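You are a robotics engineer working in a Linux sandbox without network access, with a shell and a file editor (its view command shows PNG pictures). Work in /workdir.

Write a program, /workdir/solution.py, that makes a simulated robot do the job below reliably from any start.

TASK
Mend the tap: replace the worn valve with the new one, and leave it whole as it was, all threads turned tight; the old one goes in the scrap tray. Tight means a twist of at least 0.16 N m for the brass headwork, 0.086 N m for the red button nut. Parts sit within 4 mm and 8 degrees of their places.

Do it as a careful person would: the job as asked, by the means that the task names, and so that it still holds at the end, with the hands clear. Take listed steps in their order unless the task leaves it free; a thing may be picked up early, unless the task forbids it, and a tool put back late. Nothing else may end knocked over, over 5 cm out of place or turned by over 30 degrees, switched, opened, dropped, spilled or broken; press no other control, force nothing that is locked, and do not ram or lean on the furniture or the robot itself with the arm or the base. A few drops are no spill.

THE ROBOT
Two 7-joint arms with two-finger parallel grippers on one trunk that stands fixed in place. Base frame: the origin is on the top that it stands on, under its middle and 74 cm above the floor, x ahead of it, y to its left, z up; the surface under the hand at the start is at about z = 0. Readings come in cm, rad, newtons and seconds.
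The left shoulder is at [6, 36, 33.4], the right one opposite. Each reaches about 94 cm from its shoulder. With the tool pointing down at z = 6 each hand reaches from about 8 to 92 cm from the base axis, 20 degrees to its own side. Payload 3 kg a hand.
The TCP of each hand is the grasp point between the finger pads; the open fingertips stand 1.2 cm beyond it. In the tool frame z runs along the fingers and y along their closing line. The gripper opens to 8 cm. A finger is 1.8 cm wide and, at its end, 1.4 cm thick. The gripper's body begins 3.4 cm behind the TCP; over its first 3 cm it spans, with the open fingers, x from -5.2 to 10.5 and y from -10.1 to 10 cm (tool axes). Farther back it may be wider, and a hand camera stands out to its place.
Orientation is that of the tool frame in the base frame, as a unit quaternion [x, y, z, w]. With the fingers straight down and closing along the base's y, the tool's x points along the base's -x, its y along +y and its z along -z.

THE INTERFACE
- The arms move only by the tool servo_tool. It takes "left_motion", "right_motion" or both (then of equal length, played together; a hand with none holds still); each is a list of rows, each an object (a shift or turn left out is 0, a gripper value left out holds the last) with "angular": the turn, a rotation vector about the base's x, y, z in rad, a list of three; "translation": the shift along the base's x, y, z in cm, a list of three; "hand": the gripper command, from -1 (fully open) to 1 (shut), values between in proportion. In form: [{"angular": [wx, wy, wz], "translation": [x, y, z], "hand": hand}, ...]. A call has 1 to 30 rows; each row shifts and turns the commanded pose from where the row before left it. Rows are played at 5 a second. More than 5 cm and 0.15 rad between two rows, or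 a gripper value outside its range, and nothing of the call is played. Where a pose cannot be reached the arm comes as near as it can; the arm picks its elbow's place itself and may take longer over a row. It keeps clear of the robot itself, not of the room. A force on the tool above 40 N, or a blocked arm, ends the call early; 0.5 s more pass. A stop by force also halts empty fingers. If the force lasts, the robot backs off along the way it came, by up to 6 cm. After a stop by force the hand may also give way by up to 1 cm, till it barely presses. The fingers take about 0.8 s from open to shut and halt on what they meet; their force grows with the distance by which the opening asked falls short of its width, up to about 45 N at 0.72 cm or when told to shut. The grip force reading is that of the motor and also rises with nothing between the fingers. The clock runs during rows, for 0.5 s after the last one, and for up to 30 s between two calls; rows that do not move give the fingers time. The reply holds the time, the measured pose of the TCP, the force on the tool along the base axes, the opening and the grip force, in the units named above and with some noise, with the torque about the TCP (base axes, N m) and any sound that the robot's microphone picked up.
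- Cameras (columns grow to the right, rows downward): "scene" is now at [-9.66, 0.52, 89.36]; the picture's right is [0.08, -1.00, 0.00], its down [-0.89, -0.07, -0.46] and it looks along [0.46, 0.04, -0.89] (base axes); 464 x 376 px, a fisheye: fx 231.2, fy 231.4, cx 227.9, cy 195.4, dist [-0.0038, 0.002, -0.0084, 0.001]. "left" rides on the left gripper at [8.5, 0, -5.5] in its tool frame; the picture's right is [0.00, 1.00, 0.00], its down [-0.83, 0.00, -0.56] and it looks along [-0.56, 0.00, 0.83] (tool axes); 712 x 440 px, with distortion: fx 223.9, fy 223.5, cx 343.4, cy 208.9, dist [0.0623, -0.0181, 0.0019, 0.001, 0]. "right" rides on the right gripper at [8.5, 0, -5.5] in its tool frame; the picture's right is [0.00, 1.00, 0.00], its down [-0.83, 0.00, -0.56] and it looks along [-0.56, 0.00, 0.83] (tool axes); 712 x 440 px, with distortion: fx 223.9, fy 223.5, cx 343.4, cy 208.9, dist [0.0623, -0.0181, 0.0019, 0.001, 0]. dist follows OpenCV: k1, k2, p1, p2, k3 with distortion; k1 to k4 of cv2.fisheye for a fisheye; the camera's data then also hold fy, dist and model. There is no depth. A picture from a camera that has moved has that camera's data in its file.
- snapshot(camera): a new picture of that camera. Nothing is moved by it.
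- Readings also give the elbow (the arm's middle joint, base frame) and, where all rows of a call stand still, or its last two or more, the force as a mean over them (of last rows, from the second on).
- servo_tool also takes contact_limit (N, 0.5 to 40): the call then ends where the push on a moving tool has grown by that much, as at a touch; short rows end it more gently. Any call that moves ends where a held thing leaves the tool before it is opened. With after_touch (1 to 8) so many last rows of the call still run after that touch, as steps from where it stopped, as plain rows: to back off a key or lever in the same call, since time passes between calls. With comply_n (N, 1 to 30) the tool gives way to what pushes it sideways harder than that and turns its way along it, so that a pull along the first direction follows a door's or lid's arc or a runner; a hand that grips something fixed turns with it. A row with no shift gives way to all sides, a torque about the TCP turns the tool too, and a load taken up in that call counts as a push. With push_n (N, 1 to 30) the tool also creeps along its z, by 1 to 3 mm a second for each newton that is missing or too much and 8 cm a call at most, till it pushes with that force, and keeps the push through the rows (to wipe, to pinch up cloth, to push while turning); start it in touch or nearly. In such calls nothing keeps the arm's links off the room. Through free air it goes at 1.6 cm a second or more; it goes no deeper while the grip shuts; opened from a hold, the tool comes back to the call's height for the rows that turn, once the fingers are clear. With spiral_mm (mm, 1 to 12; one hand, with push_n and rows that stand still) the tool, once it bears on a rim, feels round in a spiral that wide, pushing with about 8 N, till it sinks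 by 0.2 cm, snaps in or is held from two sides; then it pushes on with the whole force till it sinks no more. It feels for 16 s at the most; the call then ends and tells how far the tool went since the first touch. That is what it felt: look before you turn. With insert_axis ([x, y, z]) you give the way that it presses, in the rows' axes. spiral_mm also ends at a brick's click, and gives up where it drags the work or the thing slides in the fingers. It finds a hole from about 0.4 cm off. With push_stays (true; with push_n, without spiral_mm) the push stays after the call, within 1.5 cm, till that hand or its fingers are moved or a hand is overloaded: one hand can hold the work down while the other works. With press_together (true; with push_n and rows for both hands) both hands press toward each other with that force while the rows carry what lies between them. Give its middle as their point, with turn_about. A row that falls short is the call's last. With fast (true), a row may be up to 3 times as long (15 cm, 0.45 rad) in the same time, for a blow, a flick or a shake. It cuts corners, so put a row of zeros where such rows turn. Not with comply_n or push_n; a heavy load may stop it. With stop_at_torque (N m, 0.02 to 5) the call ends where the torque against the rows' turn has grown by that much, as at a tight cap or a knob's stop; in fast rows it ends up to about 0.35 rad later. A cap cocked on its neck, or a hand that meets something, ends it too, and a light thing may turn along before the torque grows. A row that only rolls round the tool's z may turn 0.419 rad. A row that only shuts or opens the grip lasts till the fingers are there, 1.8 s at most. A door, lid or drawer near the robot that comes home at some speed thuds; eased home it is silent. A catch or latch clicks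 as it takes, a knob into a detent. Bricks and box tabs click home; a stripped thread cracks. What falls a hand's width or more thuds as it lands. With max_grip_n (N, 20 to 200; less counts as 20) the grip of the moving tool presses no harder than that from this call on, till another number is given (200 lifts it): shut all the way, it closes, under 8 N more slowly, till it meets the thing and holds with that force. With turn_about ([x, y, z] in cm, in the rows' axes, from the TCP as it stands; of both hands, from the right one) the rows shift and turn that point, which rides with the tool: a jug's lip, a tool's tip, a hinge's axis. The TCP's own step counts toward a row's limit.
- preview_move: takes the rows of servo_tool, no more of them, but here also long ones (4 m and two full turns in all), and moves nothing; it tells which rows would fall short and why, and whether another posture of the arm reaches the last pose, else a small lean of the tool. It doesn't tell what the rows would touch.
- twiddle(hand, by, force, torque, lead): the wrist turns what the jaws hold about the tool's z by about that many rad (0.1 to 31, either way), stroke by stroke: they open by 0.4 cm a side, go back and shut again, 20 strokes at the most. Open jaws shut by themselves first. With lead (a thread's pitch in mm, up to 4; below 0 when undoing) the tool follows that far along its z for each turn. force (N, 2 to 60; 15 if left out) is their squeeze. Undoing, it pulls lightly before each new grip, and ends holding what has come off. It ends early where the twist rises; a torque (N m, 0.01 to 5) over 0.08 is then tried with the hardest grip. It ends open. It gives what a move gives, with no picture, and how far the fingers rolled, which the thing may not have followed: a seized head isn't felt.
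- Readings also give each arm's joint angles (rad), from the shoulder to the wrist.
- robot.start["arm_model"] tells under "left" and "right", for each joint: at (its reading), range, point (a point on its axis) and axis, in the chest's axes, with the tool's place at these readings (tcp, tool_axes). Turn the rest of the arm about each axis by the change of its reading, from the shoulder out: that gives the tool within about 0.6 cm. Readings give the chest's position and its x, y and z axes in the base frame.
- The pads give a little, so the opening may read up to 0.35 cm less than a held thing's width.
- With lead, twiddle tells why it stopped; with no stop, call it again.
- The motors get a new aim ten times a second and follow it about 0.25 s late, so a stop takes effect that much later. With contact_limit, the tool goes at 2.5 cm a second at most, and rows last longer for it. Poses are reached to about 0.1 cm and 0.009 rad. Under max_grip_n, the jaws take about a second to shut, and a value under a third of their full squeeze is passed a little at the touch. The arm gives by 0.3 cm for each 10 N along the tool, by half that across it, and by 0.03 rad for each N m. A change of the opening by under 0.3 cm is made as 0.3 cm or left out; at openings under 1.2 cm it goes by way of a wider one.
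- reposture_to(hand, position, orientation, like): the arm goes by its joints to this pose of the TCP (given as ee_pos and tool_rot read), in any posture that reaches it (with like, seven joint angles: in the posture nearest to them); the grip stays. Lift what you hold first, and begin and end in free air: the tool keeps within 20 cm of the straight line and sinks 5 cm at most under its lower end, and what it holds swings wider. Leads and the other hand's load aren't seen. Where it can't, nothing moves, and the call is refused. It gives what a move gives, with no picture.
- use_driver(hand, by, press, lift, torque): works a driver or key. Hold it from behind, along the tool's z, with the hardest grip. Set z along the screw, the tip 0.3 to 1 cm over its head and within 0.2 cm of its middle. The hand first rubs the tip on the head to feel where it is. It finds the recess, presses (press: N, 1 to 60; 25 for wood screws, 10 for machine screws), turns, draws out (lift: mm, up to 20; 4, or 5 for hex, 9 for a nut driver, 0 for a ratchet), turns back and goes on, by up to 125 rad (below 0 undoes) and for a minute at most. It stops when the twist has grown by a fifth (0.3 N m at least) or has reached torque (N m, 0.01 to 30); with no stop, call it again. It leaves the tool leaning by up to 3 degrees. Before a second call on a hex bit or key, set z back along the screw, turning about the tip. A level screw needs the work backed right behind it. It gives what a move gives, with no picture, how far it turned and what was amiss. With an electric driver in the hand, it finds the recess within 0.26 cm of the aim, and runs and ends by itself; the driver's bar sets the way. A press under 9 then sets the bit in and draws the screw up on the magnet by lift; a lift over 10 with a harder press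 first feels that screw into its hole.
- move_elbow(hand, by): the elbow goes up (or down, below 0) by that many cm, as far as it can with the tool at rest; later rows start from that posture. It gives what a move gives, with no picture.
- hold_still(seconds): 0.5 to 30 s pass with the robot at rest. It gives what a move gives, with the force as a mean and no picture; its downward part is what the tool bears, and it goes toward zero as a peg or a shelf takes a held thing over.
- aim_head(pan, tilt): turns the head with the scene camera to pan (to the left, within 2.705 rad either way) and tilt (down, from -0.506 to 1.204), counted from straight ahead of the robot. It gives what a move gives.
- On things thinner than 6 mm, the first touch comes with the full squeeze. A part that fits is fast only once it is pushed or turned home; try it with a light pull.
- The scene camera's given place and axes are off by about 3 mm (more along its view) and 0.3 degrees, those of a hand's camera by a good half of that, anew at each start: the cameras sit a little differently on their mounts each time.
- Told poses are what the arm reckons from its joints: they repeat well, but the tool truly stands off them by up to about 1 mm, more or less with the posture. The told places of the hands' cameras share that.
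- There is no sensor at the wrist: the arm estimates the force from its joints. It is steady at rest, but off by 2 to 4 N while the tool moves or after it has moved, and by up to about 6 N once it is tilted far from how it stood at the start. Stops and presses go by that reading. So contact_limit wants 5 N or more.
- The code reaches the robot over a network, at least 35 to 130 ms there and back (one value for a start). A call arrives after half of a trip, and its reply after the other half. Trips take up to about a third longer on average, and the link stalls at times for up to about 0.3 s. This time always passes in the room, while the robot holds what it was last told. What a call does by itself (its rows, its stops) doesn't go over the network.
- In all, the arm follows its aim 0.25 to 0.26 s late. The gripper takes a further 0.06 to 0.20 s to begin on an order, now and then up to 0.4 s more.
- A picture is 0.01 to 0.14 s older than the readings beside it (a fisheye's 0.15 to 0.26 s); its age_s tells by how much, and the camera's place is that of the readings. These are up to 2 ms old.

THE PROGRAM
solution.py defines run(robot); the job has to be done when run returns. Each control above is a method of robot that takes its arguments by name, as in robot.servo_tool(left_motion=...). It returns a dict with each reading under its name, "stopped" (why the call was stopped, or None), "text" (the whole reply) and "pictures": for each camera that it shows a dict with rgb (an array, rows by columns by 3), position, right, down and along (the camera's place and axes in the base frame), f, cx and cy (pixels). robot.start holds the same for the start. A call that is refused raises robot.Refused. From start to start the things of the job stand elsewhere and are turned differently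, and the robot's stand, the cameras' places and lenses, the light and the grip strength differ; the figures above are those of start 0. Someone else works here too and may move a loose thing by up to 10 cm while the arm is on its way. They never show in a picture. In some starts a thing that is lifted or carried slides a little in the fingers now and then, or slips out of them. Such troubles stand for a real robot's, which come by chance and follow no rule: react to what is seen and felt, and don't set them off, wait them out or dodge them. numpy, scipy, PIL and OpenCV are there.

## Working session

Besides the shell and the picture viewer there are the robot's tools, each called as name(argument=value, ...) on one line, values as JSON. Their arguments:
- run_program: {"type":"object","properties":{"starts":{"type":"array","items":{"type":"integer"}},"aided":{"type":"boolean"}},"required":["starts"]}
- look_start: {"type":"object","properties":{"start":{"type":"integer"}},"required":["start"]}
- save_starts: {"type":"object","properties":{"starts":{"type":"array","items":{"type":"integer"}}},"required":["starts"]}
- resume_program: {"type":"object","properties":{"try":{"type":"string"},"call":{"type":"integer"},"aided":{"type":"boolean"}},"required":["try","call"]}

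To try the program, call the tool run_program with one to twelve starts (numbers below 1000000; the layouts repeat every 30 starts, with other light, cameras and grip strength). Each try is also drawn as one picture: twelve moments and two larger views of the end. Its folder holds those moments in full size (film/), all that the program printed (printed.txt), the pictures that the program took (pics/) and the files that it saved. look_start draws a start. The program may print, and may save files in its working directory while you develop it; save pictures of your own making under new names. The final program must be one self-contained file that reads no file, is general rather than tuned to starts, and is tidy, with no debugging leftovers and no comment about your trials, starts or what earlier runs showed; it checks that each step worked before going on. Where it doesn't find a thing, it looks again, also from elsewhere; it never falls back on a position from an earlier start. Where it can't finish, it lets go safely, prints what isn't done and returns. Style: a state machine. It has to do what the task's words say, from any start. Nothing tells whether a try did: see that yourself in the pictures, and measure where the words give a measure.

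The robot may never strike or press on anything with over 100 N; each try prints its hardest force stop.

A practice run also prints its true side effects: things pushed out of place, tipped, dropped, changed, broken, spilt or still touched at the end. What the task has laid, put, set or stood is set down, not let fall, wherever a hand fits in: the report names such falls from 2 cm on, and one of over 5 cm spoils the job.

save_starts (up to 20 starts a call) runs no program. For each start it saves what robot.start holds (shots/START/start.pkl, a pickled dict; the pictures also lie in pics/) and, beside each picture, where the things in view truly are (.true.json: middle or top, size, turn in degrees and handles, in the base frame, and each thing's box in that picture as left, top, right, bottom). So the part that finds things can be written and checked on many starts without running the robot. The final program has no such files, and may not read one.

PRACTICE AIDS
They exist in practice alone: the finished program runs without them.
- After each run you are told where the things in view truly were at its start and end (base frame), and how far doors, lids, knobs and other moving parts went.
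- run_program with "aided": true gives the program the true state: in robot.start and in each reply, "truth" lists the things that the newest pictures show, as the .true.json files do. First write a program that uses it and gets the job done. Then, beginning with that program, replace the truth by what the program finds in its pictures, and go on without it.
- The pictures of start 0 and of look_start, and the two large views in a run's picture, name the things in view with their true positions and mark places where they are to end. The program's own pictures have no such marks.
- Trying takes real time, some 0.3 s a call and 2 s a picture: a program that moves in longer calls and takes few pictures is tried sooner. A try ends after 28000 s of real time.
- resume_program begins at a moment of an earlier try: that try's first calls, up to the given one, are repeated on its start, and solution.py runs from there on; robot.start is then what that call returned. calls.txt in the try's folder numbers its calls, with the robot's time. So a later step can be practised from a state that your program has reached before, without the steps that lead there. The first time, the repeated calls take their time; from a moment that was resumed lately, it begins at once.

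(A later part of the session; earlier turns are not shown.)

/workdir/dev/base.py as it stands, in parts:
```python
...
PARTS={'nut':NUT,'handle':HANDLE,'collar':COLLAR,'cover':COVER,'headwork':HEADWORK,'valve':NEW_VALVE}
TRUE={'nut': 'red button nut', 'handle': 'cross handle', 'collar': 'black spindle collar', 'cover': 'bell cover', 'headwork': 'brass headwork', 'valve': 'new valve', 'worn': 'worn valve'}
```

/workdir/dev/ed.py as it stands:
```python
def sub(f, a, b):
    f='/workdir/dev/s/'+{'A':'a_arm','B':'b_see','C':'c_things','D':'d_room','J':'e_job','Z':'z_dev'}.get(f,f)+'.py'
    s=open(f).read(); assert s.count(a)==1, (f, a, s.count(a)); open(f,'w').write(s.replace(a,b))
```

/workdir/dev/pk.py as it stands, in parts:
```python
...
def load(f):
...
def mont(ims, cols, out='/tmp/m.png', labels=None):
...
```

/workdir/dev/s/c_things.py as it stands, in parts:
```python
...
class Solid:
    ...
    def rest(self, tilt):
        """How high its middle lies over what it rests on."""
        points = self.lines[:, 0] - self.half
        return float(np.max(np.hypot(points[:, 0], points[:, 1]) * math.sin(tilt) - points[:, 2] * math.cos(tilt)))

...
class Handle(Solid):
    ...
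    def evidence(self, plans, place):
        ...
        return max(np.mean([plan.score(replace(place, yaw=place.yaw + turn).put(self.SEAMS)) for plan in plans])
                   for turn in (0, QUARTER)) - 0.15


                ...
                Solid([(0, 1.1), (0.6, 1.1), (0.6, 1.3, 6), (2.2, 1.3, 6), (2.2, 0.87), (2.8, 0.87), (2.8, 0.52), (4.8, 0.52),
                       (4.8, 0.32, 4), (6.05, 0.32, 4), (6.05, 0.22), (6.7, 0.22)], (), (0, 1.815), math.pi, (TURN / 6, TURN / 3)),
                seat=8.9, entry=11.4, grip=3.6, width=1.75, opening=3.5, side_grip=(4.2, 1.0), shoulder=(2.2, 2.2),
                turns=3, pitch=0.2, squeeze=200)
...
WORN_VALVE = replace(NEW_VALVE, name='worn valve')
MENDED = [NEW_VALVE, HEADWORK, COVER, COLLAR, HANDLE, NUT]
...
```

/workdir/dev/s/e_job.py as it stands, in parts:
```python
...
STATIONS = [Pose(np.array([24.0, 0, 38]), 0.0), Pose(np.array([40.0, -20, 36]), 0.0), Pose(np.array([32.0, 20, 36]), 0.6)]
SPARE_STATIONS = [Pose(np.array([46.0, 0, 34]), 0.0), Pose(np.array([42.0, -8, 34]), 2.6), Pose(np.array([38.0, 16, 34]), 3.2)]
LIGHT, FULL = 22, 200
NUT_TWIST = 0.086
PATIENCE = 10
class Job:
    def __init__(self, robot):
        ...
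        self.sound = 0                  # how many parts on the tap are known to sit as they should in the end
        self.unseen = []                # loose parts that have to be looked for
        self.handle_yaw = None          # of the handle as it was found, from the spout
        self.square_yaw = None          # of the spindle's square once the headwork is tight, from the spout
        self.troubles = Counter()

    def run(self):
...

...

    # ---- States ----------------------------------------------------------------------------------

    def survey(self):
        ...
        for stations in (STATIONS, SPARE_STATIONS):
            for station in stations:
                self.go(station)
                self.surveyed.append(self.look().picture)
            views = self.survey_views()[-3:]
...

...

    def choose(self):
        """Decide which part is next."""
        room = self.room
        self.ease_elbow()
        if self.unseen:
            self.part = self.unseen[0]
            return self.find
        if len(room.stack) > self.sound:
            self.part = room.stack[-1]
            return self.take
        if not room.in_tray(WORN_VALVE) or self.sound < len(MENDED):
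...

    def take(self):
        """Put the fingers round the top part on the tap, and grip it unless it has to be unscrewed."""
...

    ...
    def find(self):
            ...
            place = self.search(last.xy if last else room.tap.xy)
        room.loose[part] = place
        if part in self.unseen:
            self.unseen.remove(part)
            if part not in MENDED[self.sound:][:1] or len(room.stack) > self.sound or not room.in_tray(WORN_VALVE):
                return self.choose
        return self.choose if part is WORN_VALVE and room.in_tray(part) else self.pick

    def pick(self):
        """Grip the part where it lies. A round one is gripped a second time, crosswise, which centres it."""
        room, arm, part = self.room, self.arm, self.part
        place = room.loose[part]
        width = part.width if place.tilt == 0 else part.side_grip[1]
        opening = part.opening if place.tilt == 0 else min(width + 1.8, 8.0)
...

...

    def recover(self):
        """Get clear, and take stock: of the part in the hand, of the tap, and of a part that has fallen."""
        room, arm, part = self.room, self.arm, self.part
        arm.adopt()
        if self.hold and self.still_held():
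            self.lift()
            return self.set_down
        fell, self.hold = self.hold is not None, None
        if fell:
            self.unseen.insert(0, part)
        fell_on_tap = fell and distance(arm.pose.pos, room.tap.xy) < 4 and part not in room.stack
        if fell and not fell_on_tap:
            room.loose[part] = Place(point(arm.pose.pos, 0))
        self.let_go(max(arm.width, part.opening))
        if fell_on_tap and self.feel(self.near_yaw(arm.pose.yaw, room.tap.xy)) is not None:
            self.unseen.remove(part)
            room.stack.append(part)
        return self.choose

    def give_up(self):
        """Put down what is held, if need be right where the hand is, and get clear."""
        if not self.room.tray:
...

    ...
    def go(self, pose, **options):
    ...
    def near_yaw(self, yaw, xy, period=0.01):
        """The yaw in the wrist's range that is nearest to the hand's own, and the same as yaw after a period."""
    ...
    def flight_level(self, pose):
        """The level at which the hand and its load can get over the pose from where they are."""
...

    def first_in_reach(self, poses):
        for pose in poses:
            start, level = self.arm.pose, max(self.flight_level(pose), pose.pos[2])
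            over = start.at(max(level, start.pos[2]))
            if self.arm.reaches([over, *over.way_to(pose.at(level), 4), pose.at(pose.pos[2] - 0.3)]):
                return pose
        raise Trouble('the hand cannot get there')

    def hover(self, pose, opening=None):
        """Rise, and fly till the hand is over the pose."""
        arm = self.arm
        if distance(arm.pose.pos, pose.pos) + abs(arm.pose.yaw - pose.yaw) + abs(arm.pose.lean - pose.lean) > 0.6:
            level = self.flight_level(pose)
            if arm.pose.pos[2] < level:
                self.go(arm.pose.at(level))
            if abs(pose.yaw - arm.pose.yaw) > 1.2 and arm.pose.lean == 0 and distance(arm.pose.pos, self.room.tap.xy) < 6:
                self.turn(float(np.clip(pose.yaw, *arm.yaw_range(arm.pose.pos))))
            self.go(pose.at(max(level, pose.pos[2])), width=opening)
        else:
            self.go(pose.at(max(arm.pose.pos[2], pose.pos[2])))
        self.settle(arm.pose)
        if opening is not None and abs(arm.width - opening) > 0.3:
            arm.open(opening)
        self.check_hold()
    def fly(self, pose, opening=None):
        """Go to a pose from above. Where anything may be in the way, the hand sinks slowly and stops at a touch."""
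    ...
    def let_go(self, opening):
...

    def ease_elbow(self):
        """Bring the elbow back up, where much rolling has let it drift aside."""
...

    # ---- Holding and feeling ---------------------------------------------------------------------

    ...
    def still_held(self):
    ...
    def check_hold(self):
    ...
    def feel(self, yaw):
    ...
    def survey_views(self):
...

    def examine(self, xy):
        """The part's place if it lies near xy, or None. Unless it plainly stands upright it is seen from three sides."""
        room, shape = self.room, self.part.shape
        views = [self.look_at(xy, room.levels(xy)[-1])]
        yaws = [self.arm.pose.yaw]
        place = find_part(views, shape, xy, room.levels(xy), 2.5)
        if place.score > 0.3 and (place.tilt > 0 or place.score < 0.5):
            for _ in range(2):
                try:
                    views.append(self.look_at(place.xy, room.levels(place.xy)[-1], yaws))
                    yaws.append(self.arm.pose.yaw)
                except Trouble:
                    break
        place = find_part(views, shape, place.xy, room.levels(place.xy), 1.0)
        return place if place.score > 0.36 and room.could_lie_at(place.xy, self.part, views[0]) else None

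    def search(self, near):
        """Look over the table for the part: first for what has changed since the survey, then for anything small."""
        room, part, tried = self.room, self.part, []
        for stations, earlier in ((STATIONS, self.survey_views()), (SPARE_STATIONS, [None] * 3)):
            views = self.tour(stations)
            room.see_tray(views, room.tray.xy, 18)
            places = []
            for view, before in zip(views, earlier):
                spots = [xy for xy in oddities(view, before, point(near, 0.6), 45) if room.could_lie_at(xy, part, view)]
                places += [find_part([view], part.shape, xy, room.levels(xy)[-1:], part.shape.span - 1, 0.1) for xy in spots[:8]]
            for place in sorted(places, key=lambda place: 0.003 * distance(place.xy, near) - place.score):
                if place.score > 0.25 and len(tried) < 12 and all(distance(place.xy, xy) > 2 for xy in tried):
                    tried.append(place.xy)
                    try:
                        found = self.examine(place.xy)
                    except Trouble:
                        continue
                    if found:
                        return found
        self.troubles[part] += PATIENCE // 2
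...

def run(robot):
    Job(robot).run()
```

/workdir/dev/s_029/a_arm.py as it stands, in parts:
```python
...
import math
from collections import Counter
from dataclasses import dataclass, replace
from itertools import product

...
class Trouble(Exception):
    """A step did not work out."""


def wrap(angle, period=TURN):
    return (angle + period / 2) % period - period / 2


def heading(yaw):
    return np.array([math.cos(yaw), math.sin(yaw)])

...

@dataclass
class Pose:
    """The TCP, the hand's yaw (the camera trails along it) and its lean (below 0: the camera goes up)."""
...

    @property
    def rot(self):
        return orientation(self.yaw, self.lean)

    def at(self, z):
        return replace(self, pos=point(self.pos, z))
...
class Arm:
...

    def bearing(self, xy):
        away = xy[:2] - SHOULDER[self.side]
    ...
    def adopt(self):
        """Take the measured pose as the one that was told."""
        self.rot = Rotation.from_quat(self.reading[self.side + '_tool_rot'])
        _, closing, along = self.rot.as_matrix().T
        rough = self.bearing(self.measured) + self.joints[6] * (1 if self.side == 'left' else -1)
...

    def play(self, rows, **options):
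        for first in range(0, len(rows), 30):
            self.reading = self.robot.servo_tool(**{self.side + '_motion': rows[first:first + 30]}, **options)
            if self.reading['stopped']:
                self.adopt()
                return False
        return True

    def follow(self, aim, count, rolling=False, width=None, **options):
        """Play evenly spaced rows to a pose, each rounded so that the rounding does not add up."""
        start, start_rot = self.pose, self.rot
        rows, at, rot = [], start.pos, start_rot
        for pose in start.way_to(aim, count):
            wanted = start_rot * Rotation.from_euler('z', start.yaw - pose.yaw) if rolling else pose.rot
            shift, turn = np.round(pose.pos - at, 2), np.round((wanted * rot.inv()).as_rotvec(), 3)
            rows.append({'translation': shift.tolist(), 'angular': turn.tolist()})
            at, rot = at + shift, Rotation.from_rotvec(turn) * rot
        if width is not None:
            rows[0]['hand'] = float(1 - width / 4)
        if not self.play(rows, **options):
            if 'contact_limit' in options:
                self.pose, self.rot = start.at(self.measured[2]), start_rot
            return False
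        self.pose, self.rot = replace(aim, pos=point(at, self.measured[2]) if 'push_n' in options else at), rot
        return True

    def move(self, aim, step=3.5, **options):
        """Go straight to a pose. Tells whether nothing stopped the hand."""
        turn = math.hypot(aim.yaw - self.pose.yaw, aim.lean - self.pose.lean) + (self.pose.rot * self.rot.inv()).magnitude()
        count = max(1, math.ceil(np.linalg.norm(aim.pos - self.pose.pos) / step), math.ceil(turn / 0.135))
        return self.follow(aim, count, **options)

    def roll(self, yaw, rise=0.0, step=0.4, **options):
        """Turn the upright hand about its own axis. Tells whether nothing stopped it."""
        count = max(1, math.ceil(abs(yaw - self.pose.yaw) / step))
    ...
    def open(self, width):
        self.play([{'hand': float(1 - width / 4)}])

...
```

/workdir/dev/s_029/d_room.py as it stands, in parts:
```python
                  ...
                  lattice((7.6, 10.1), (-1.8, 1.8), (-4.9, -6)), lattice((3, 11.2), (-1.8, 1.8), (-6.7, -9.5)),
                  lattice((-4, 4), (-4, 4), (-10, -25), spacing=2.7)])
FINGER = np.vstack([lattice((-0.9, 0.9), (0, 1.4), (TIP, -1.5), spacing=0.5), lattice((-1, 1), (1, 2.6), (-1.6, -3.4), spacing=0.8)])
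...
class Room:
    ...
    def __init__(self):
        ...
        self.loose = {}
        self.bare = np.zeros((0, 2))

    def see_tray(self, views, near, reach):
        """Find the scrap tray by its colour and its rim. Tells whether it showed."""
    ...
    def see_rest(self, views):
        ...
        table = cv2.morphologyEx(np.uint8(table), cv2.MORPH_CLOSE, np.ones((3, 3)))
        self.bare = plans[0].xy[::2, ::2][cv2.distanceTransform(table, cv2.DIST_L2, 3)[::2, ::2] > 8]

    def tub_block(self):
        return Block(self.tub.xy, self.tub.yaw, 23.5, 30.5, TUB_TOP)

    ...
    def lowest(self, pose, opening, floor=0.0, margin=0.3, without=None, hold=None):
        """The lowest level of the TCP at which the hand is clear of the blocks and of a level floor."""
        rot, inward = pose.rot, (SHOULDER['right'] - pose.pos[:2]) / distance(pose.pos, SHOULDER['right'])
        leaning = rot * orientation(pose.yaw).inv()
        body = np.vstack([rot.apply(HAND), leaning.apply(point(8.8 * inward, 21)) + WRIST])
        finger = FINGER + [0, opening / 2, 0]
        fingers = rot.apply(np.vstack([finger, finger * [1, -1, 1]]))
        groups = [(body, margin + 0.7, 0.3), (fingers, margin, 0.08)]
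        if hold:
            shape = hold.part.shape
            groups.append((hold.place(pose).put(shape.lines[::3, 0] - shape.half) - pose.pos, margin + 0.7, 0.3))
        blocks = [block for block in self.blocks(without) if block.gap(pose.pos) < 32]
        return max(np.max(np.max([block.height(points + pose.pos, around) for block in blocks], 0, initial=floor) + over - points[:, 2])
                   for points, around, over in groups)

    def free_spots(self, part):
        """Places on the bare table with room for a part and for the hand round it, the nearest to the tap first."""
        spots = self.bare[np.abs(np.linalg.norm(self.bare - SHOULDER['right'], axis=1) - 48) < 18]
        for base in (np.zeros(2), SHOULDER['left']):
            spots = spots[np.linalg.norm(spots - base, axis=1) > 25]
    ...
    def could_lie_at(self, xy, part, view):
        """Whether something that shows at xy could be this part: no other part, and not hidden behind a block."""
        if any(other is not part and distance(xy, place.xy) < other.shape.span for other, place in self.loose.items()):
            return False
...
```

View /tmp/m.png

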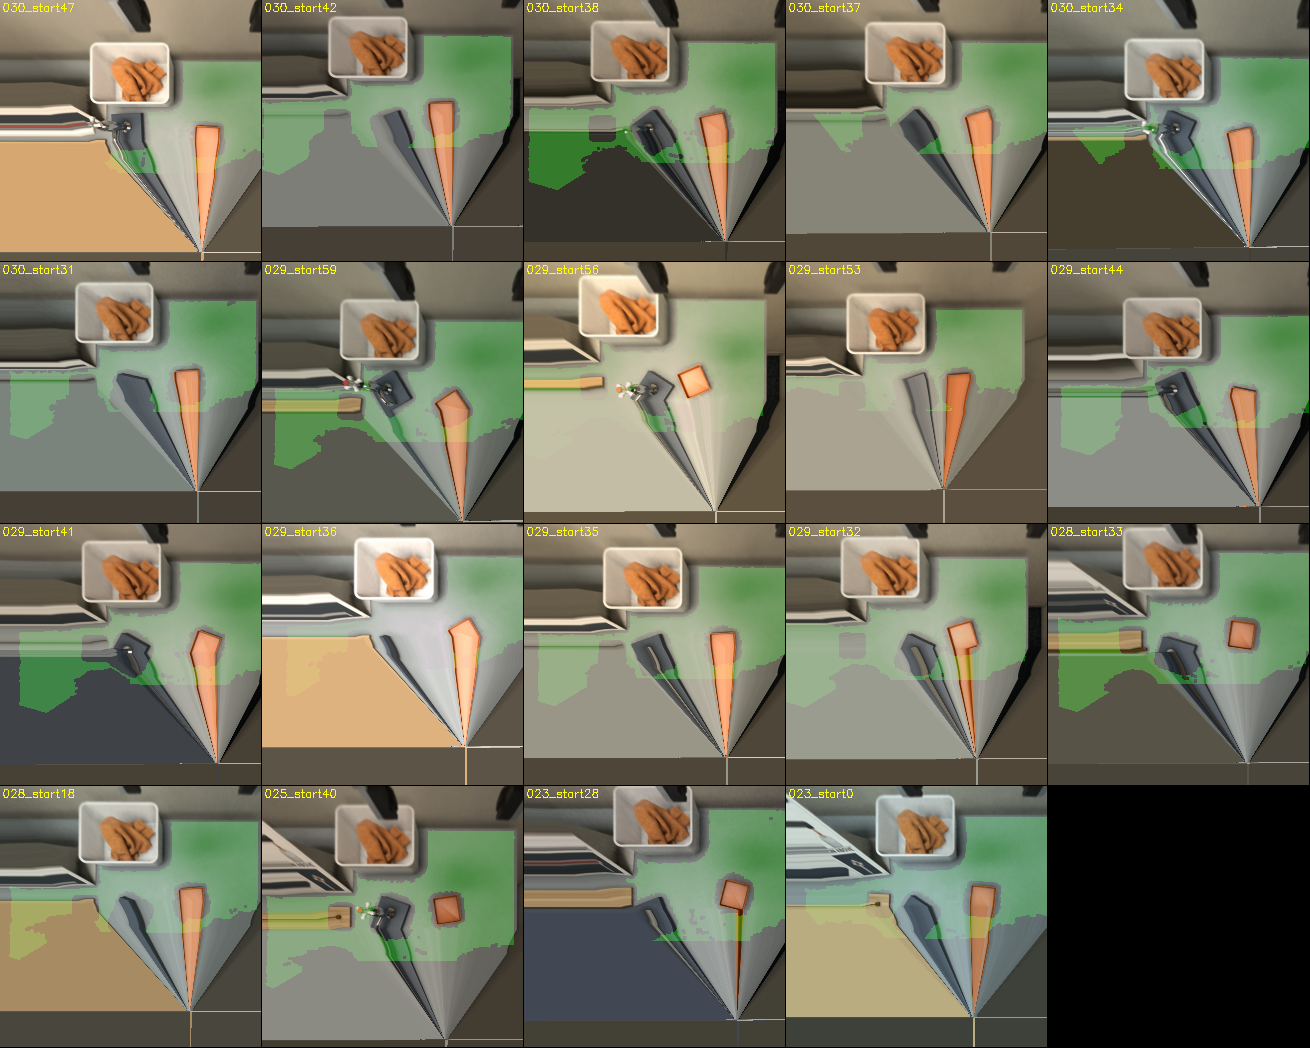

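```bash
cd /workdir; python3 - <<'E'
exec(open('/workdir/dev/ed.py').read())
# ---- arm
sub('A','from collections import Counter\n','from collections import Counter\nfrom contextlib import suppress\n')
sub('A','''    """A step did not work out."""
''','''    """A step did not work out."""


class OutOfReach(Trouble):
    """The hand cannot get to a pose."""

    def __str__(self):
        return 'the hand cannot get there'
''')
sub('A','''    def bearing(self, xy):''','''    @property
    def measured_rot(self):
        return Rotation.from_quat(self.reading[self.side + '_tool_rot'])

    def bearing(self, xy):''')
sub('A',"self.rot = Rotation.from_quat(self.reading[self.side + '_tool_rot'])\n        _, closing","self.rot = self.measured_rot\n        _, closing")
s=open('/workdir/dev/s/a_arm.py').read()
a=s.index('    def play('); b=s.index('    def move(')
s=s[:a]+'''    def play(self, rows, **options):
        self.reading = self.robot.servo_tool(**{self.side + '_motion': rows}, **options)
        if self.reading['stopped']:
            self.adopt()
        return not self.reading['stopped']

    def follow(self, aim, count, rolling=False, width=None, **options):
        """Play evenly spaced rows to a pose, each rounded so that the rounding does not add up."""
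        start, start_rot, way = self.pose, self.rot, self.pose.way_to(aim, count)
        if count > 30:
            return self.follow(way[29], 30, rolling, width, **options) and self.follow(aim, count - 30, rolling, **options)
        rows, at, rot = [], start.pos, start_rot
        askew = (start_rot * start.rot.inv()).as_rotvec()
        for pose, share in zip(way, np.linspace(1, 0, count + 1)[1:]):
            if rolling:
                wanted = start_rot * Rotation.from_euler('z', start.yaw - pose.yaw)
            else:
                wanted = Rotation.from_rotvec(share * askew) * pose.rot
            shift, turn = np.round(pose.pos - at, 2), np.round((wanted * rot.inv()).as_rotvec(), 3)
            rows.append({'translation': shift.tolist(), 'angular': turn.tolist()})
            at, rot = at + shift, Rotation.from_rotvec(turn) * rot
        if width is not None:
            rows[0]['hand'] = hand_value(width)
        if not self.play(rows, **options):
            if 'contact_limit' in options:
                self.pose, self.rot = start.at(self.measured[2]), start_rot
            return False
        self.pose, self.rot = replace(aim, pos=point(at, self.measured[2]) if 'push_n' in options else at), rot
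        if np.linalg.norm(self.measured - self.pose.pos) > 1.0 or (self.measured_rot * rot.inv()).magnitude() > 0.1:
            self.adopt()
            raise OutOfReach
        return True

'''+s[b:]
s=s.replace("self.play([{'hand': float(1 - width / 4)}])","self.play([{'hand': hand_value(width)}])")
s=s.replace('''@dataclass
class Pose:''','''def hand_value(opening):
    return float(np.clip(1 - opening / 4, -1, 1))


@dataclass
class Pose:''')
open('/workdir/dev/s/a_arm.py','w').write(s)
# ---- things
sub('C','''        points = self.lines[:, 0] - self.half
        return float(np.max(np.hypot(points[:, 0], points[:, 1]) * math.sin(tilt) - points[:, 2] * math.cos(tilt)))''','''        return float(np.max((self.lines[:, 0] - self.half) @ [math.sin(tilt), 0, -math.cos(tilt)]))''')
sub('C','(0, 1.815)','(0, QUARTER)')
sub('C','side_grip=(4.2, 1.0)','side_grip=(4.45, 1.0)')
# ---- room
sub('D','lattice((-4, 4), (-4, 4), (-10, -25), spacing=2.7)])','lattice((-4, 4), (-4, 4), (-10, -34), spacing=2.7)])')
sub('D','''@dataclass
class Block:''','''def hand_body(pose):
    """Points of the gripper's body and of the wrist, counted from the TCP."""
    inward = (SHOULDER['right'] - pose.pos[:2]) / distance(pose.pos, SHOULDER['right'])
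    leaning = pose.rot * orientation(pose.yaw).inv()
    return np.vstack([pose.rot.apply(HAND), leaning.apply(point(8.8 * inward, 21)) + WRIST])


@dataclass
class Block:''')
sub('D','''        rot, inward = pose.rot, (SHOULDER['right'] - pose.pos[:2]) / distance(pose.pos, SHOULDER['right'])
        leaning = rot * orientation(pose.yaw).inv()
        body = np.vstack([rot.apply(HAND), leaning.apply(point(8.8 * inward, 21)) + WRIST])
        finger = FINGER + [0, opening / 2, 0]
        fingers = rot.apply(np.vstack([finger, finger * [1, -1, 1]]))
        groups = [(body, margin + 0.7, 0.3), (fingers, margin, 0.08)]
''','''        finger = FINGER + [0, opening / 2, 0]
        fingers = pose.rot.apply(np.vstack([finger, finger * [1, -1, 1]]))
        groups = [(hand_body(pose), margin + 0.7, 0.3), (fingers, margin, 0.08)]
''')
sub('D','block.gap(pose.pos) < 32]','block.gap(pose.pos) < 20 + 25 * abs(pose.lean)]')
sub('D','''        return max(np.max(np.max([block.height(points + pose.pos, around) for block in blocks], 0, initial=floor) + over - points[:, 2])
                   for points, around, over in groups)
''','''        return max(np.max(np.max([block.height(points + pose.pos, around) for block in blocks], 0, initial=floor) + over - points[:, 2])
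                   for points, around, over in groups)

    def clear_of_wall(self, start, end):
        """Whether the hand keeps off the wall behind the table's far edge on its way between two poses."""
        return all(pose.pos[0] + hand_body(pose)[:, 0].max() < self.far_edge + 2.5 for pose in start.way_to(end, 10))
''')
sub('D','''        self.bare = np.zeros((0, 2))
''','''        self.bare = np.zeros((0, 2))
        self.far_edge, self.right_edge = math.inf, -math.inf
''')
sub('D','''[::2, ::2] > 8]
''','''[::2, ::2] > 8]
        self.far_edge = max(self.bare[:, 0].max() + 4, self.tub.xy[0] + 11.5 if self.tub else 0)
        self.right_edge = self.bare[:, 1].min() - 4
''')
sub('D','''        for base in (np.zeros(2), SHOULDER['left']):''','''        spots = spots[spots[:, 0] < self.far_edge - 10]
        for base in (np.zeros(2), SHOULDER['left']):''')
sub('D','''        """Whether something that shows at xy could be this part: no other part, and not hidden behind a block."""
''','''        """Whether something that shows at xy could be this part: on the table, no other part, and not behind a block."""
        if xy[0] > self.far_edge or xy[1] < self.right_edge:
            return False
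''')
# ---- job
sub('J','''        self.unseen = []                # loose parts that have to be looked for
''','''        self.unseen = []                # loose parts that have to be looked for
        self.worn_fell = False          # whether the worn valve has fallen and not been laid down since
''')
s=open('/workdir/dev/s/e_job.py').read()
def between(a,b,new):
    global s
    i=s.index(a); j=s.index(b,i); s=s[:i]+new+s[j:]
between('    def choose(self):','    def take(self):','''    def choose(self):
        """Decide which part is next."""
        self.ease(0.55)
        part = self.unseen[0] if self.unseen else self.due()
        if part is None:
            return self.finish
        self.part = part
        return self.take if part in self.room.stack else self.find

''')
between('''        room.loose[part] = place
        if part in self.unseen:''','    def pick(self):','''        room.loose[part] = place
        self.unseen = [other for other in self.unseen if other is not part]
        return self.pick if part is self.due() and not self.unseen else self.choose

''')
between('    def recover(self):','    def give_up(self):','''    def recover(self):
        """Get clear, and take stock: of the part in the hand, of the tap, and of a part that has fallen."""
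        room, arm, part = self.room, self.arm, self.part
        arm.adopt()
        if self.hold and self.still_held():
            self.rest()
            return self.set_down
        fell, self.hold, where = self.hold is not None, None, point(arm.pose.pos, 0)
        if fell:
            self.unseen.insert(0, part)
            self.worn_fell |= part is WORN_VALVE
        self.let_go(max(arm.width, part.opening))
        self.rest()
        if fell and distance(where, room.tap.xy) > 4:
            room.loose[part] = Place(where)
        elif fell and self.feel(self.near_yaw(arm.pose.yaw, room.tap.xy)) is not None:
            self.unseen.remove(part)
            room.stack.append(part)
        return self.choose

''')
between('    def first_in_reach(self, poses):','        else:\n            self.go(pose.at(max(arm.pose.pos[2]','''    def first_in_reach(self, poses):
        for pose in poses:
            start = self.arm.pose
            if self.room.clear_of_wall(start, pose):
                level = max(self.flight_level(pose), pose.pos[2])
                over = start.at(max(level, start.pos[2]))
                if self.arm.reaches([over, *over.way_to(pose.at(level), 4), pose.at(pose.pos[2] - 0.3)]):
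                    return pose
        raise OutOfReach

    def hover(self, pose, opening=None):
        """Rise, and fly till the hand is over the pose."""
        arm = self.arm
        if distance(arm.pose.pos, pose.pos) + abs(arm.pose.yaw - pose.yaw) + abs(arm.pose.lean - pose.lean) > 0.6:
            if not self.room.clear_of_wall(arm.pose, pose):
                self.rest()
            level = self.flight_level(pose)
            if arm.pose.pos[2] < level:
                self.go(arm.pose.at(level))
            if abs(pose.yaw - arm.pose.yaw) > 1.2 and arm.pose.lean == 0 and distance(arm.pose.pos, self.room.tap.xy) < 6:
                self.turn(float(np.clip(pose.yaw, *arm.yaw_range(arm.pose.pos))))
            self.go(pose.at(max(level, pose.pos[2])), width=opening)
''')
between('    def ease_elbow(self):','    # ---- Holding and feeling','''    def ease(self, slack):
        """Rest the arm where the hand leans, the elbow has drifted aside or the wrist has folded over."""
        arm = self.arm
        if arm.pose.lean or abs(arm.joints[2]) > slack or abs(arm.joints[4]) > 1.5:
            self.rest()

    def rest(self):
        """Draw the hand up and back as far as it goes, and put the arm in its easy posture."""
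        arm = self.arm
        back = replace(arm.pose, pos=np.array([min(arm.pose.pos[0], REST[0]), *REST[1:]]))
        for pose in (arm.pose.at(max(arm.pose.pos[2], self.flight_level(back))), back):
            with suppress(OutOfReach):
                self.go(replace(arm.pose, pos=pose.pos))
        yaw, bearing = self.near_yaw(arm.pose.yaw, REST), arm.bearing(REST)
        arm.use(self.robot.reposture_to, position=REST.tolist(), orientation=orientation(yaw).as_quat().tolist(),
                like=[bearing, -0.2, 0.0, 2.5, 0.0, 0.8, bearing - yaw])
        self.check_hold()

''')
between('    def examine(self, xy):','def run(robot):','''    def examine(self, xy):
        """The part's place if it lies near xy, or None. Unless it plainly stands upright it is seen from three sides."""
        room, views, yaws, place = self.room, [], [], Place(point(xy, 0))
        self.ease(1.2)
        with suppress(OutOfReach):
            while len(views) < 3:
                views.append(self.look_at(place.xy, room.levels(place.xy)[-1], yaws))
                yaws.append(self.arm.pose.yaw)
                if len(views) == 1:
                    place = find_part(views, self.part.shape, xy, room.levels(xy), 2.5)
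                if place.score < 0.3 or place.tilt == 0 and place.score > 0.5:
                    break
        if not views:
            return None
        place = find_part(views, self.part.shape, place.xy, room.levels(place.xy), 1.0)
        return place if place.score > 0.36 and room.could_lie_at(place.xy, self.part, views[0]) else None

    def search(self, near):
        """Look over the table for the part: first for what has changed since the survey, then for anything small."""
        room, part, tried, found = self.room, self.part, [], []
        for stations, earlier in ((STATIONS, self.survey_views()), (SPARE_STATIONS, [None] * 3)):
            views, looks_left = self.tour(stations), 6
            room.see_tray(views, room.tray.xy, 18)
            for xy in room.likely_places(part, near, views, earlier):
                if looks_left and all(distance(xy, other) > 2 for other in tried):
                    tried.append(xy)
                    found += filter(None, [self.examine(xy)])
                    looks_left = 0 if found and found[-1].score > 0.5 else looks_left - 1
            if found:
                return max(found, key=lambda place: place.score)
        self.troubles[part] += PATIENCE // 2
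        raise Trouble('it is nowhere to be seen')


''')
s=s.replace('''    # ---- States ---''','''    def due(self):
        """The part that has to be handled next, or None."""
        if len(self.room.stack) > self.sound:
            return self.room.stack[-1]
        if self.worn_fell or not self.room.in_tray(WORN_VALVE):
            return WORN_VALVE
        return MENDED[self.sound] if self.sound < len(MENDED) else None

    # ---- States ---''')
s=s.replace('''        place = room.loose[part]
        width =''','''        place, self.worn_fell = room.loose[part], False
        width =''')
s=s.replace('''        for station in stations:
            self.fly(station, 8.0)''','''        for station in stations:
            self.ease(1.2)
            self.fly(station, 8.0)''')
s=s.replace("LIGHT, FULL = 22, 200\n","REST = np.array([36.0, -10, 28])\nLIGHT, FULL = 22, 200\n")
open('/workdir/dev/s/e_job.py','w').write(s)
open('/workdir/dev/s/d_room.py','a').write('''
    def likely_places(self, part, near, views, earlier):
        """Where the views show something like the part, the likeliest first."""
        places = []
        for view, before in zip(views, earlier):
            spots = [xy for xy in oddities(view, before, point(near, 0.6), 45) if self.could_lie_at(xy, part, view)]
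            places += [find_part([view], part.shape, xy, self.levels(xy)[-1:], part.shape.span - 1, 0.1) for xy in spots[:8]]
        places.sort(key=lambda place: 0.003 * distance(place.xy, near) - place.score)
        return [place.xy for place in places if place.score > 0.25]
''')
E
dev/mk2.sh z_dev.py x2.py; for s in 31 38 47; do ls runs/030_start$s/*.pk | sed 's/.*\///; s/.pk//' | tr '\n' ' ' | cut -c1-700; echo; done
```

```text
1486 /workdir/solution.py
001_survey_nut 002_survey_nut 003_survey_nut 004_aim_nut 005_aim_nut 006_aim_nut 007_aim_nut 008_take_handle 009_find_handle 010_find_handle 011_find_handle 012_find_handle 013_find_handle 014_find_handle 015_find_handle 016_find_collar 017_find_collar 018_find_collar 019_find_collar 020_find_collar 021_find_collar 022_find_collar 023_find_cover 024_find_headwork 025_find_headwork 026_find_headwork 027_find_headwork 028_find_headwork 029_find_headwork 030_find_headwork 031_find_headwork 032_find_headwork 033_find_headwork 034_find_headwork 035_find_headwork 036_find_headwork 037_find_headwork 038_find_headwork 039_find_headwork 040_find_headwork 041_find_headwork 042_find_headwork 043_find_h

001_survey_nut 002_survey_nut 003_survey_nut 004_aim_nut 005_aim_nut 006_aim_nut 007_aim_nut 008_take_handle 009_find_handle 010_find_handle 011_find_handle 012_find_handle 013_find_handle 014_find_handle 015_find_handle 016_find_handle 017_find_handle 018_find_handle 019_find_handle 020_find_handle 021_find_handle 022_find_handle 023_find_collar 024_find_collar 025_find_collar 026_find_collar 027_find_collar 028_find_collar 029_find_collar 030_find_cover 031_find_cover 032_find_cover 033_find_cover 034_find_cover 035_find_cover 036_find_cover 037_find_cover 038_find_headwork 039_find_headwork 040_find_headwork 041_find_headwork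 042_find_headwork 043_find_headwork 044_find_headwork 045_find_

001_survey_nut 002_survey_nut 003_survey_nut 004_aim_nut 005_aim_nut 006_aim_nut 007_aim_nut 008_take_handle 009_find_handle 010_find_handle 011_find_handle 012_find_handle 013_find_handle 014_find_handle 015_find_handle 016_find_collar 017_find_collar 018_find_collar 019_find_collar 020_find_collar 021_find_cover 022_find_cover 023_find_cover 024_find_cover 025_find_cover 026_find_cover 027_find_cover 028_find_cover 029_find_cover 030_find_cover 031_find_cover 032_find_cover 033_find_cover 034_find_cover 035_find_cover 036_find_cover 037_find_cover 038_find_headwork 039_find_headwork 040_find_headwork 041_find_headwork 042_find_headwork 043_find_headwork 044_find_headwork 045_find_headwork 
```

```bash
cd /workdir; python3 - <<'E'
exec(open('/workdir/dev/ed.py').read())
sub('J','''        arm = self.arm
        arm.move(arm.pose.at(arm.pose.pos[2] + 0.03))
        self.hold = None
''','''        arm, self.hold = self.arm, None
        arm.move(arm.pose.at(arm.pose.pos[2] + 0.03))
''')
E
cat > dev/t_search.py <<'E'
exec(open('/workdir/dev/base.py').read())
import pickle
from multiprocessing import Pool
def cam(st): return st.pos+st.rot.apply([8.5,0,-5.5])
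def tours(run):
    fs=sorted(glob.glob(R+run+'/*.pk')); pos=[pickle.load(open(f,'rb'))['pic']['position'] for f in fs]; out=[]
    for i in range(3,len(fs)-2):
        if all(np.linalg.norm(pos[i+k]-cam(STATIONS[k]))<1.5 for k in range(3)): out.append((run,fs[:3],fs[i:i+3],fs[i+3:i+12]))
    return out
def one(job):
    run,sv,fs,later=job
    ds=[load(f) for f in fs]; err=ds[0]['error']; key=fs[0].split('_')[-1][:-3]; part=PARTS[key]
    views=[View(d['pic'],err) for d in ds]; earlier=[View(load(f)['pic'],err) for f in sv]
    room=Room(); room.tap=Place(*ds[0]['tap']); room.see_rest(earlier); room.see_tray(earlier,[35,0],45); room.see_tray(views,room.tray.xy,18)
    K=ds[-1]['known']; order=['nut','handle','collar','cover','headwork','valve']
    for k in order:
        t=K.get(TRUE[k])
        if k!=key and t and t['centre'][2]<5: room.loose[PARTS[k]]=Place(np.array(t['centre'],float)); 
    room.stack=[p for p in room.stack if p not in room.loose and p is not part]
    t=K.get(TRUE[key] if key!='valve' else 'worn valve')
    if not t or t['centre'][2]>5: return None
    true=np.array(t['centre'][:2]); near=true+np.random.default_rng(1).normal(0,5,2)
    rows=[]
    for i,(view,before) in enumerate(zip(views,earlier)):
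        spots=[xy for xy in oddities(view,before,point(near,0.6),45) if room.could_lie_at(xy,part,view)]
        for j,xy in enumerate(spots[:8]):
            p=find_part([view],part.shape,xy,room.levels(xy)[-1:],part.shape.span-1,0.1)
            rows.append((p.score-0.003*distance(p.xy,near),i,j,p.score,distance(p.xy,true)))
    rows.sort(reverse=True)
    new=room.likely_places(part,near,views,earlier)
    rank=[n for n,xy in enumerate(new) if distance(xy,true)<2.5][:1]
    return '%s %-8s tilt %3d rank %s | '%(run[4:],key,t.get('tilt',0),rank)+' '.join('%s%d.%d:%.2f'%('*' if r[4]<2.5 else '',r[1],r[2],r[3]) for r in rows[:7])
if __name__=='__main__':
    jobs=[j for run in sorted(glob.glob(R+sys.argv[1])) for j in tours(run.split('/')[-1])]
    with Pool(8) as p:
        for o in p.map(one,jobs):
            if o: print(o)
E
nproc; time OMP_NUM_THREADS=1 python3 dev/t_search.py '030*'
```

```text
2
start31 handle   tilt   0 rank [1] | 0.3:0.60 *1.0:0.55 0.2:0.52 *0.0:0.47 0.1:0.49 0.6:0.43 *2.0:0.24
start31 collar   tilt   0 rank [0] | *2.0:0.80 *0.0:0.75 *1.0:0.74 1.3:0.62 1.4:0.58 0.2:0.58 0.3:0.59
start31 headwork tilt  90 rank [] | 1.0:0.32 0.7:0.32 1.1:0.30 0.5:0.31 0.4:0.38 2.1:0.36 0.2:0.30
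start31 headwork tilt  90 rank [] | 1.0:0.32 1.2:0.33 0.4:0.39 1.1:0.29 0.2:0.30 2.0:0.35 0.5:0.33
start37 collar   tilt  90 rank [0] | *1.0:0.83 *2.0:0.81 *0.0:0.77 2.1:0.59 0.3:0.53 0.5:0.50 0.1:0.42
start37 cover    tilt  85 rank [4] | 1.0:0.63 0.1:0.61 0.3:0.73 0.6:0.72 *0.0:0.49 1.1:0.50 2.0:0.43
start38 handle   tilt 180 rank [4] | 0.5:0.91 1.2:0.63 0.2:0.62 0.7:0.60 *2.1:0.53 *2.0:0.52 *0.1:0.50
start38 collar   tilt 180 rank [0] | *0.0:0.84 *2.0:0.81 *1.0:0.78 1.3:0.60 0.5:0.56 0.2:0.58 0.1:0.54
start38 cover    tilt 180 rank [1] | 0.6:0.73 *0.3:0.61 1.6:0.50 1.5:0.47 0.4:0.45 0.2:0.45 0.1:0.45
start38 headwork tilt  90 rank [2] | 2.1:0.49 2.0:0.43 *1.4:0.34 2.2:0.31 *1.0:0.30 *1.1:0.30 0.7:0.30
start38 headwork tilt  90 rank [2] | 2.0:0.44 2.1:0.42 *1.2:0.34 2.2:0.30 *1.0:0.26 *1.1:0.25 0.0:0.29
start42 collar   tilt  90 rank [0] | *0.0:0.73 *1.0:0.72 *2.0:0.71 1.1:0.55 0.1:0.45 2.1:0.45 0.2:0.44
start42 cover    tilt   0 rank [0] | *1.0:0.68 *1.2:0.66 *1.1:0.65 *0.0:0.57 *0.1:0.56 1.3:0.49 0.5:0.54
start42 headwork tilt  62 rank [3] | 1.1:0.40 1.0:0.38 1.2:0.38 *0.0:0.28 0.4:0.33 0.2:0.30 0.3:0.27
start42 headwork tilt  62 rank [] | 1.0:0.39 1.1:0.40 1.2:0.39 0.2:0.30 *0.0:0.24 0.4:0.28 0.7:0.27
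start47 handle   tilt   0 rank [7] | 0.4:0.89 0.6:0.87 1.5:0.81 1.4:0.80 0.3:0.72 1.3:0.68 0.2:0.60
start47 collar   tilt 180 rank [0] | *0.0:0.88 *1.0:0.69 0.3:0.55 0.1:0.57 1.1:0.51 1.3:0.45 2.0:0.34
start47 cover    tilt  92 rank [0] | *0.0:0.49 1.2:0.51 0.6:0.49 0.5:0.48 0.4:0.45 1.1:0.48 1.0:0.44
start47 headwork tilt  90 rank [0] | *1.5:0.42 *0.3:0.41 *0.0:0.41 2.1:0.44 *1.0:0.34 *1.1:0.33 1.2:0.31
start47 headwork tilt  90 rank [0] | *1.4:0.40 *0.0:0.39 *1.0:0.32 1.1:0.29 0.5:0.30 0.3:0.30 0.2:0.30
real	2m57.695s
user	5m43.961s
sys	0m4.174s
```

```bash
cd /workdir; cat > dev/t_search2.py <<'E'
exec(open('/workdir/dev/t_search.py').read().split("def one")[0])
import os
def prep(job):
    run,sv,fs,later=job
    ds=[load(f) for f in fs]; err=ds[0]['error']; key=fs[0].split('_')[-1][:-3]; part=PARTS[key]
    views=[View(d['pic'],err) for d in ds]; earlier=[View(load(f)['pic'],err) for f in sv]
    room=Room(); room.tap=Place(*ds[0]['tap']); room.see_rest(earlier); room.see_tray(earlier,[35,0],45); room.see_tray(views,room.tray.xy,18)
    K=ds[-1]['known']; t=K.get(TRUE[key] if key!='valve' else 'worn valve')
    if not t or t['centre'][2]>5: return None
    loose={k:K[TRUE[k]]['centre'] for k in PARTS if k!=key and TRUE[k] in K and K[TRUE[k]]['centre'][2]<5}
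    return dict(run=run,key=key,t=t,loose=loose,err=err,pics=[v.picture for v in views],old=[v.picture for v in earlier],
                room={k:(getattr(room,k) and vars(getattr(room,k))) for k in ('tap','tray','board','tub','leaflet')},edges=(room.far_edge,room.right_edge))
def cases(pattern):
    f='/tmp/cases_%s.pk'%pattern.strip('*')
    if not os.path.exists(f):
        jobs=[j for run in sorted(glob.glob(R+pattern)) for j in tours(run.split('/')[-1])]
        with Pool(2) as p: pickle.dump([c for c in p.map(prep,jobs) if c],open(f,'wb'))
    for c in pickle.load(open(f,'rb')):
        room=Room()
        for k,v in c['room'].items(): setattr(room,k,v and Place(**v))
        room.far_edge,room.right_edge=c['edges']; room.loose={PARTS[k]:Place(np.array(v,float)) for k,v in c['loose'].items()}
        part=PARTS[c['key']]; room.stack=[p for p in room.stack if p not in room.loose and p is not part]
        yield c,room,part,[View(p,c['err']) for p in c['pics']],[View(p,c['err']) for p in c['old']],np.array(c['t']['centre'][:2])
E
cat > /tmp/t4.py <<'E'
exec(open('/workdir/dev/t_search2.py').read())
def oddity(view,before,middle,half):
    plan = Plan(view, middle, half, 0.16)
    earlier = Plan(before, middle, half, 0.16) if before else None
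    tone = 40 * (plan.tone - earlier.tone + 3 if earlier else plan.tone)
    odd = np.abs(tone - cv2.medianBlur(np.uint8(tone.clip(0, 255)), 31)).max(-1) / 40
    seen = plan.seen * (earlier.seen if earlier else 1)
    return plan.xy, cv2.GaussianBlur(np.float32(odd * seen), (0, 0), 4), seen
ims=[];labs=[]
for c,room,part,views,earlier,true in cases('030*'):
    near=true+np.random.default_rng(1).normal(0,5,2); line='%s %-8s %3d '%(c['run'][4:],c['key'],c['t'].get('tilt',0))
    for old in (earlier,[None]*3):
        M=[oddity(v,b,point(near,0.6),45) for v,b in zip(views,old)]; xy=M[0][0]; odd=np.array([m[1] for m in M]); seen=np.array([m[2] for m in M])>0
        for name,F in (('mean',odd.sum(0)/np.maximum(seen.sum(0),1.5)),('geo',np.exp((np.log(odd+0.02)*seen).sum(0)/np.maximum(seen.sum(0),1))*(seen.sum(0)>0))):
            F=np.float32(F)*np.exp(-np.linalg.norm(xy-near,axis=-1)/40).astype(np.float32)
            peaks=(F==cv2.dilate(F,np.ones((25,25))))&(F>0.04); order=np.argsort(-F[peaks]); P=xy[peaks][order]; V=F[peaks][order]
            ok=[i for i,p in enumerate(P) if p[0]<room.far_edge and p[1]>room.right_edge and all(distance(p,pl.xy)>o.shape.radius+0.5 for o,pl in room.loose.items()) and any(all(np.all(b.height(ray,0.3)<ray[:,2]) for b in room.blocks(without=part)) for ray in [np.linspace(point(p,2.8),v.origin,40) for v in views])]
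            rank=[(n,round(float(V[i]),2),round(distance(P[i],true),1)) for n,i in enumerate(ok) if distance(P[i],true)<3][:1]
            line+=' %s %s'%(name,rank)
        if old is earlier: ims.append(cv2.resize(np.uint8(np.clip(F*700,0,255))[::-1,::-1][100:-100,100:-100],None,fx=0.65,fy=0.65)); labs.append(c['run'][4:]+c['key'])
    print(line)
mont(ims,5,labels=labs)
E
time OMP_NUM_THREADS=1 python3 /tmp/t4.py
```

```text
start31 handle     0  mean [(0, 0.34, 0.1)] geo [(0, 0.3, 0.1)] mean [(3, 0.34, 0.1)] geo [(5, 0.29, 0.1)]
start31 collar     0  mean [(0, 0.63, 0.1)] geo [(0, 0.64, 0.1)] mean [(0, 0.59, 0.1)] geo [(0, 0.61, 0.1)]
start31 headwork  90  mean [(0, 0.64, 1.6)] geo [(0, 0.65, 1.6)] mean [(0, 0.64, 1.6)] geo [(0, 0.65, 1.6)]
start31 headwork  90  mean [(0, 0.63, 1.9)] geo [(0, 0.65, 1.9)] mean [(0, 0.63, 1.9)] geo [(0, 0.65, 1.9)]
start37 collar    90  mean [(0, 0.6, 0.3)] geo [(0, 0.62, 0.3)] mean [(0, 0.6, 0.3)] geo [(0, 0.62, 0.3)]
start37 cover     85  mean [] geo [] mean [(9, 0.1, 1.2)] geo [(7, 0.1, 0.8)]
start38 handle   180  mean [(0, 0.28, 0.6)] geo [(0, 0.3, 0.8)] mean [(3, 0.27, 0.6)] geo [(3, 0.29, 0.8)]
start38 collar   180  mean [(0, 0.63, 0.1)] geo [(0, 0.65, 0.1)] mean [(0, 0.64, 0.1)] geo [(0, 0.65, 0.1)]
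start38 cover    180  mean [(3, 0.35, 1.6)] geo [(2, 0.51, 1.4)] mean [(3, 0.35, 1.6)] geo [(0, 0.51, 1.4)]
start38 headwork  90  mean [(0, 0.69, 2.0)] geo [(0, 0.71, 2.0)] mean [(0, 0.7, 2.0)] geo [(0, 0.72, 2.0)]
start38 headwork  90  mean [(0, 0.68, 2.0)] geo [(0, 0.68, 1.8)] mean [(0, 0.68, 2.0)] geo [(0, 0.69, 1.8)]
start42 collar    90  mean [(0, 0.51, 0.4)] geo [(0, 0.51, 0.4)] mean [(0, 0.51, 0.4)] geo [(0, 0.51, 0.4)]
start42 cover      0  mean [(0, 0.43, 0.8)] geo [(0, 0.44, 0.6)] mean [(2, 0.42, 0.7)] geo [(5, 0.43, 0.5)]
start42 headwork  62  mean [(0, 0.99, 1.5)] geo [(0, 0.99, 1.5)] mean [(0, 0.9, 2.1)] geo [(0, 0.9, 1.9)]
start42 headwork  62  mean [(0, 0.97, 1.6)] geo [(0, 0.97, 1.6)] mean [(0, 0.9, 2.1)] geo [(0, 0.9, 2.1)]
start47 handle     0  mean [(0, 0.35, 0.2)] geo [(0, 0.37, 0.2)] mean [(0, 0.37, 0.4)] geo [(0, 0.39, 0.4)]
start47 collar   180  mean [(0, 0.51, 0.1)] geo [(0, 0.53, 0.1)] mean [(0, 0.5, 0.1)] geo [(0, 0.52, 0.1)]
start47 cover     92  mean [(1, 0.22, 0.7)] geo [(0, 0.35, 0.7)] mean [(6, 0.22, 0.7)] geo [(4, 0.35, 0.7)]
start47 headwork  90  mean [(0, 0.93, 2.1)] geo [(0, 0.94, 2.1)] mean [(0, 0.75, 2.0)] geo [(0, 0.77, 2.0)]
start47 headwork  90  mean [(0, 0.92, 2.0)] geo [(0, 0.93, 2.1)] mean [(0, 0.75, 2.0)] geo [(0, 0.77, 2.0)]
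real	1m37.449s
user	2m38.030s
sys	0m2.390s
```

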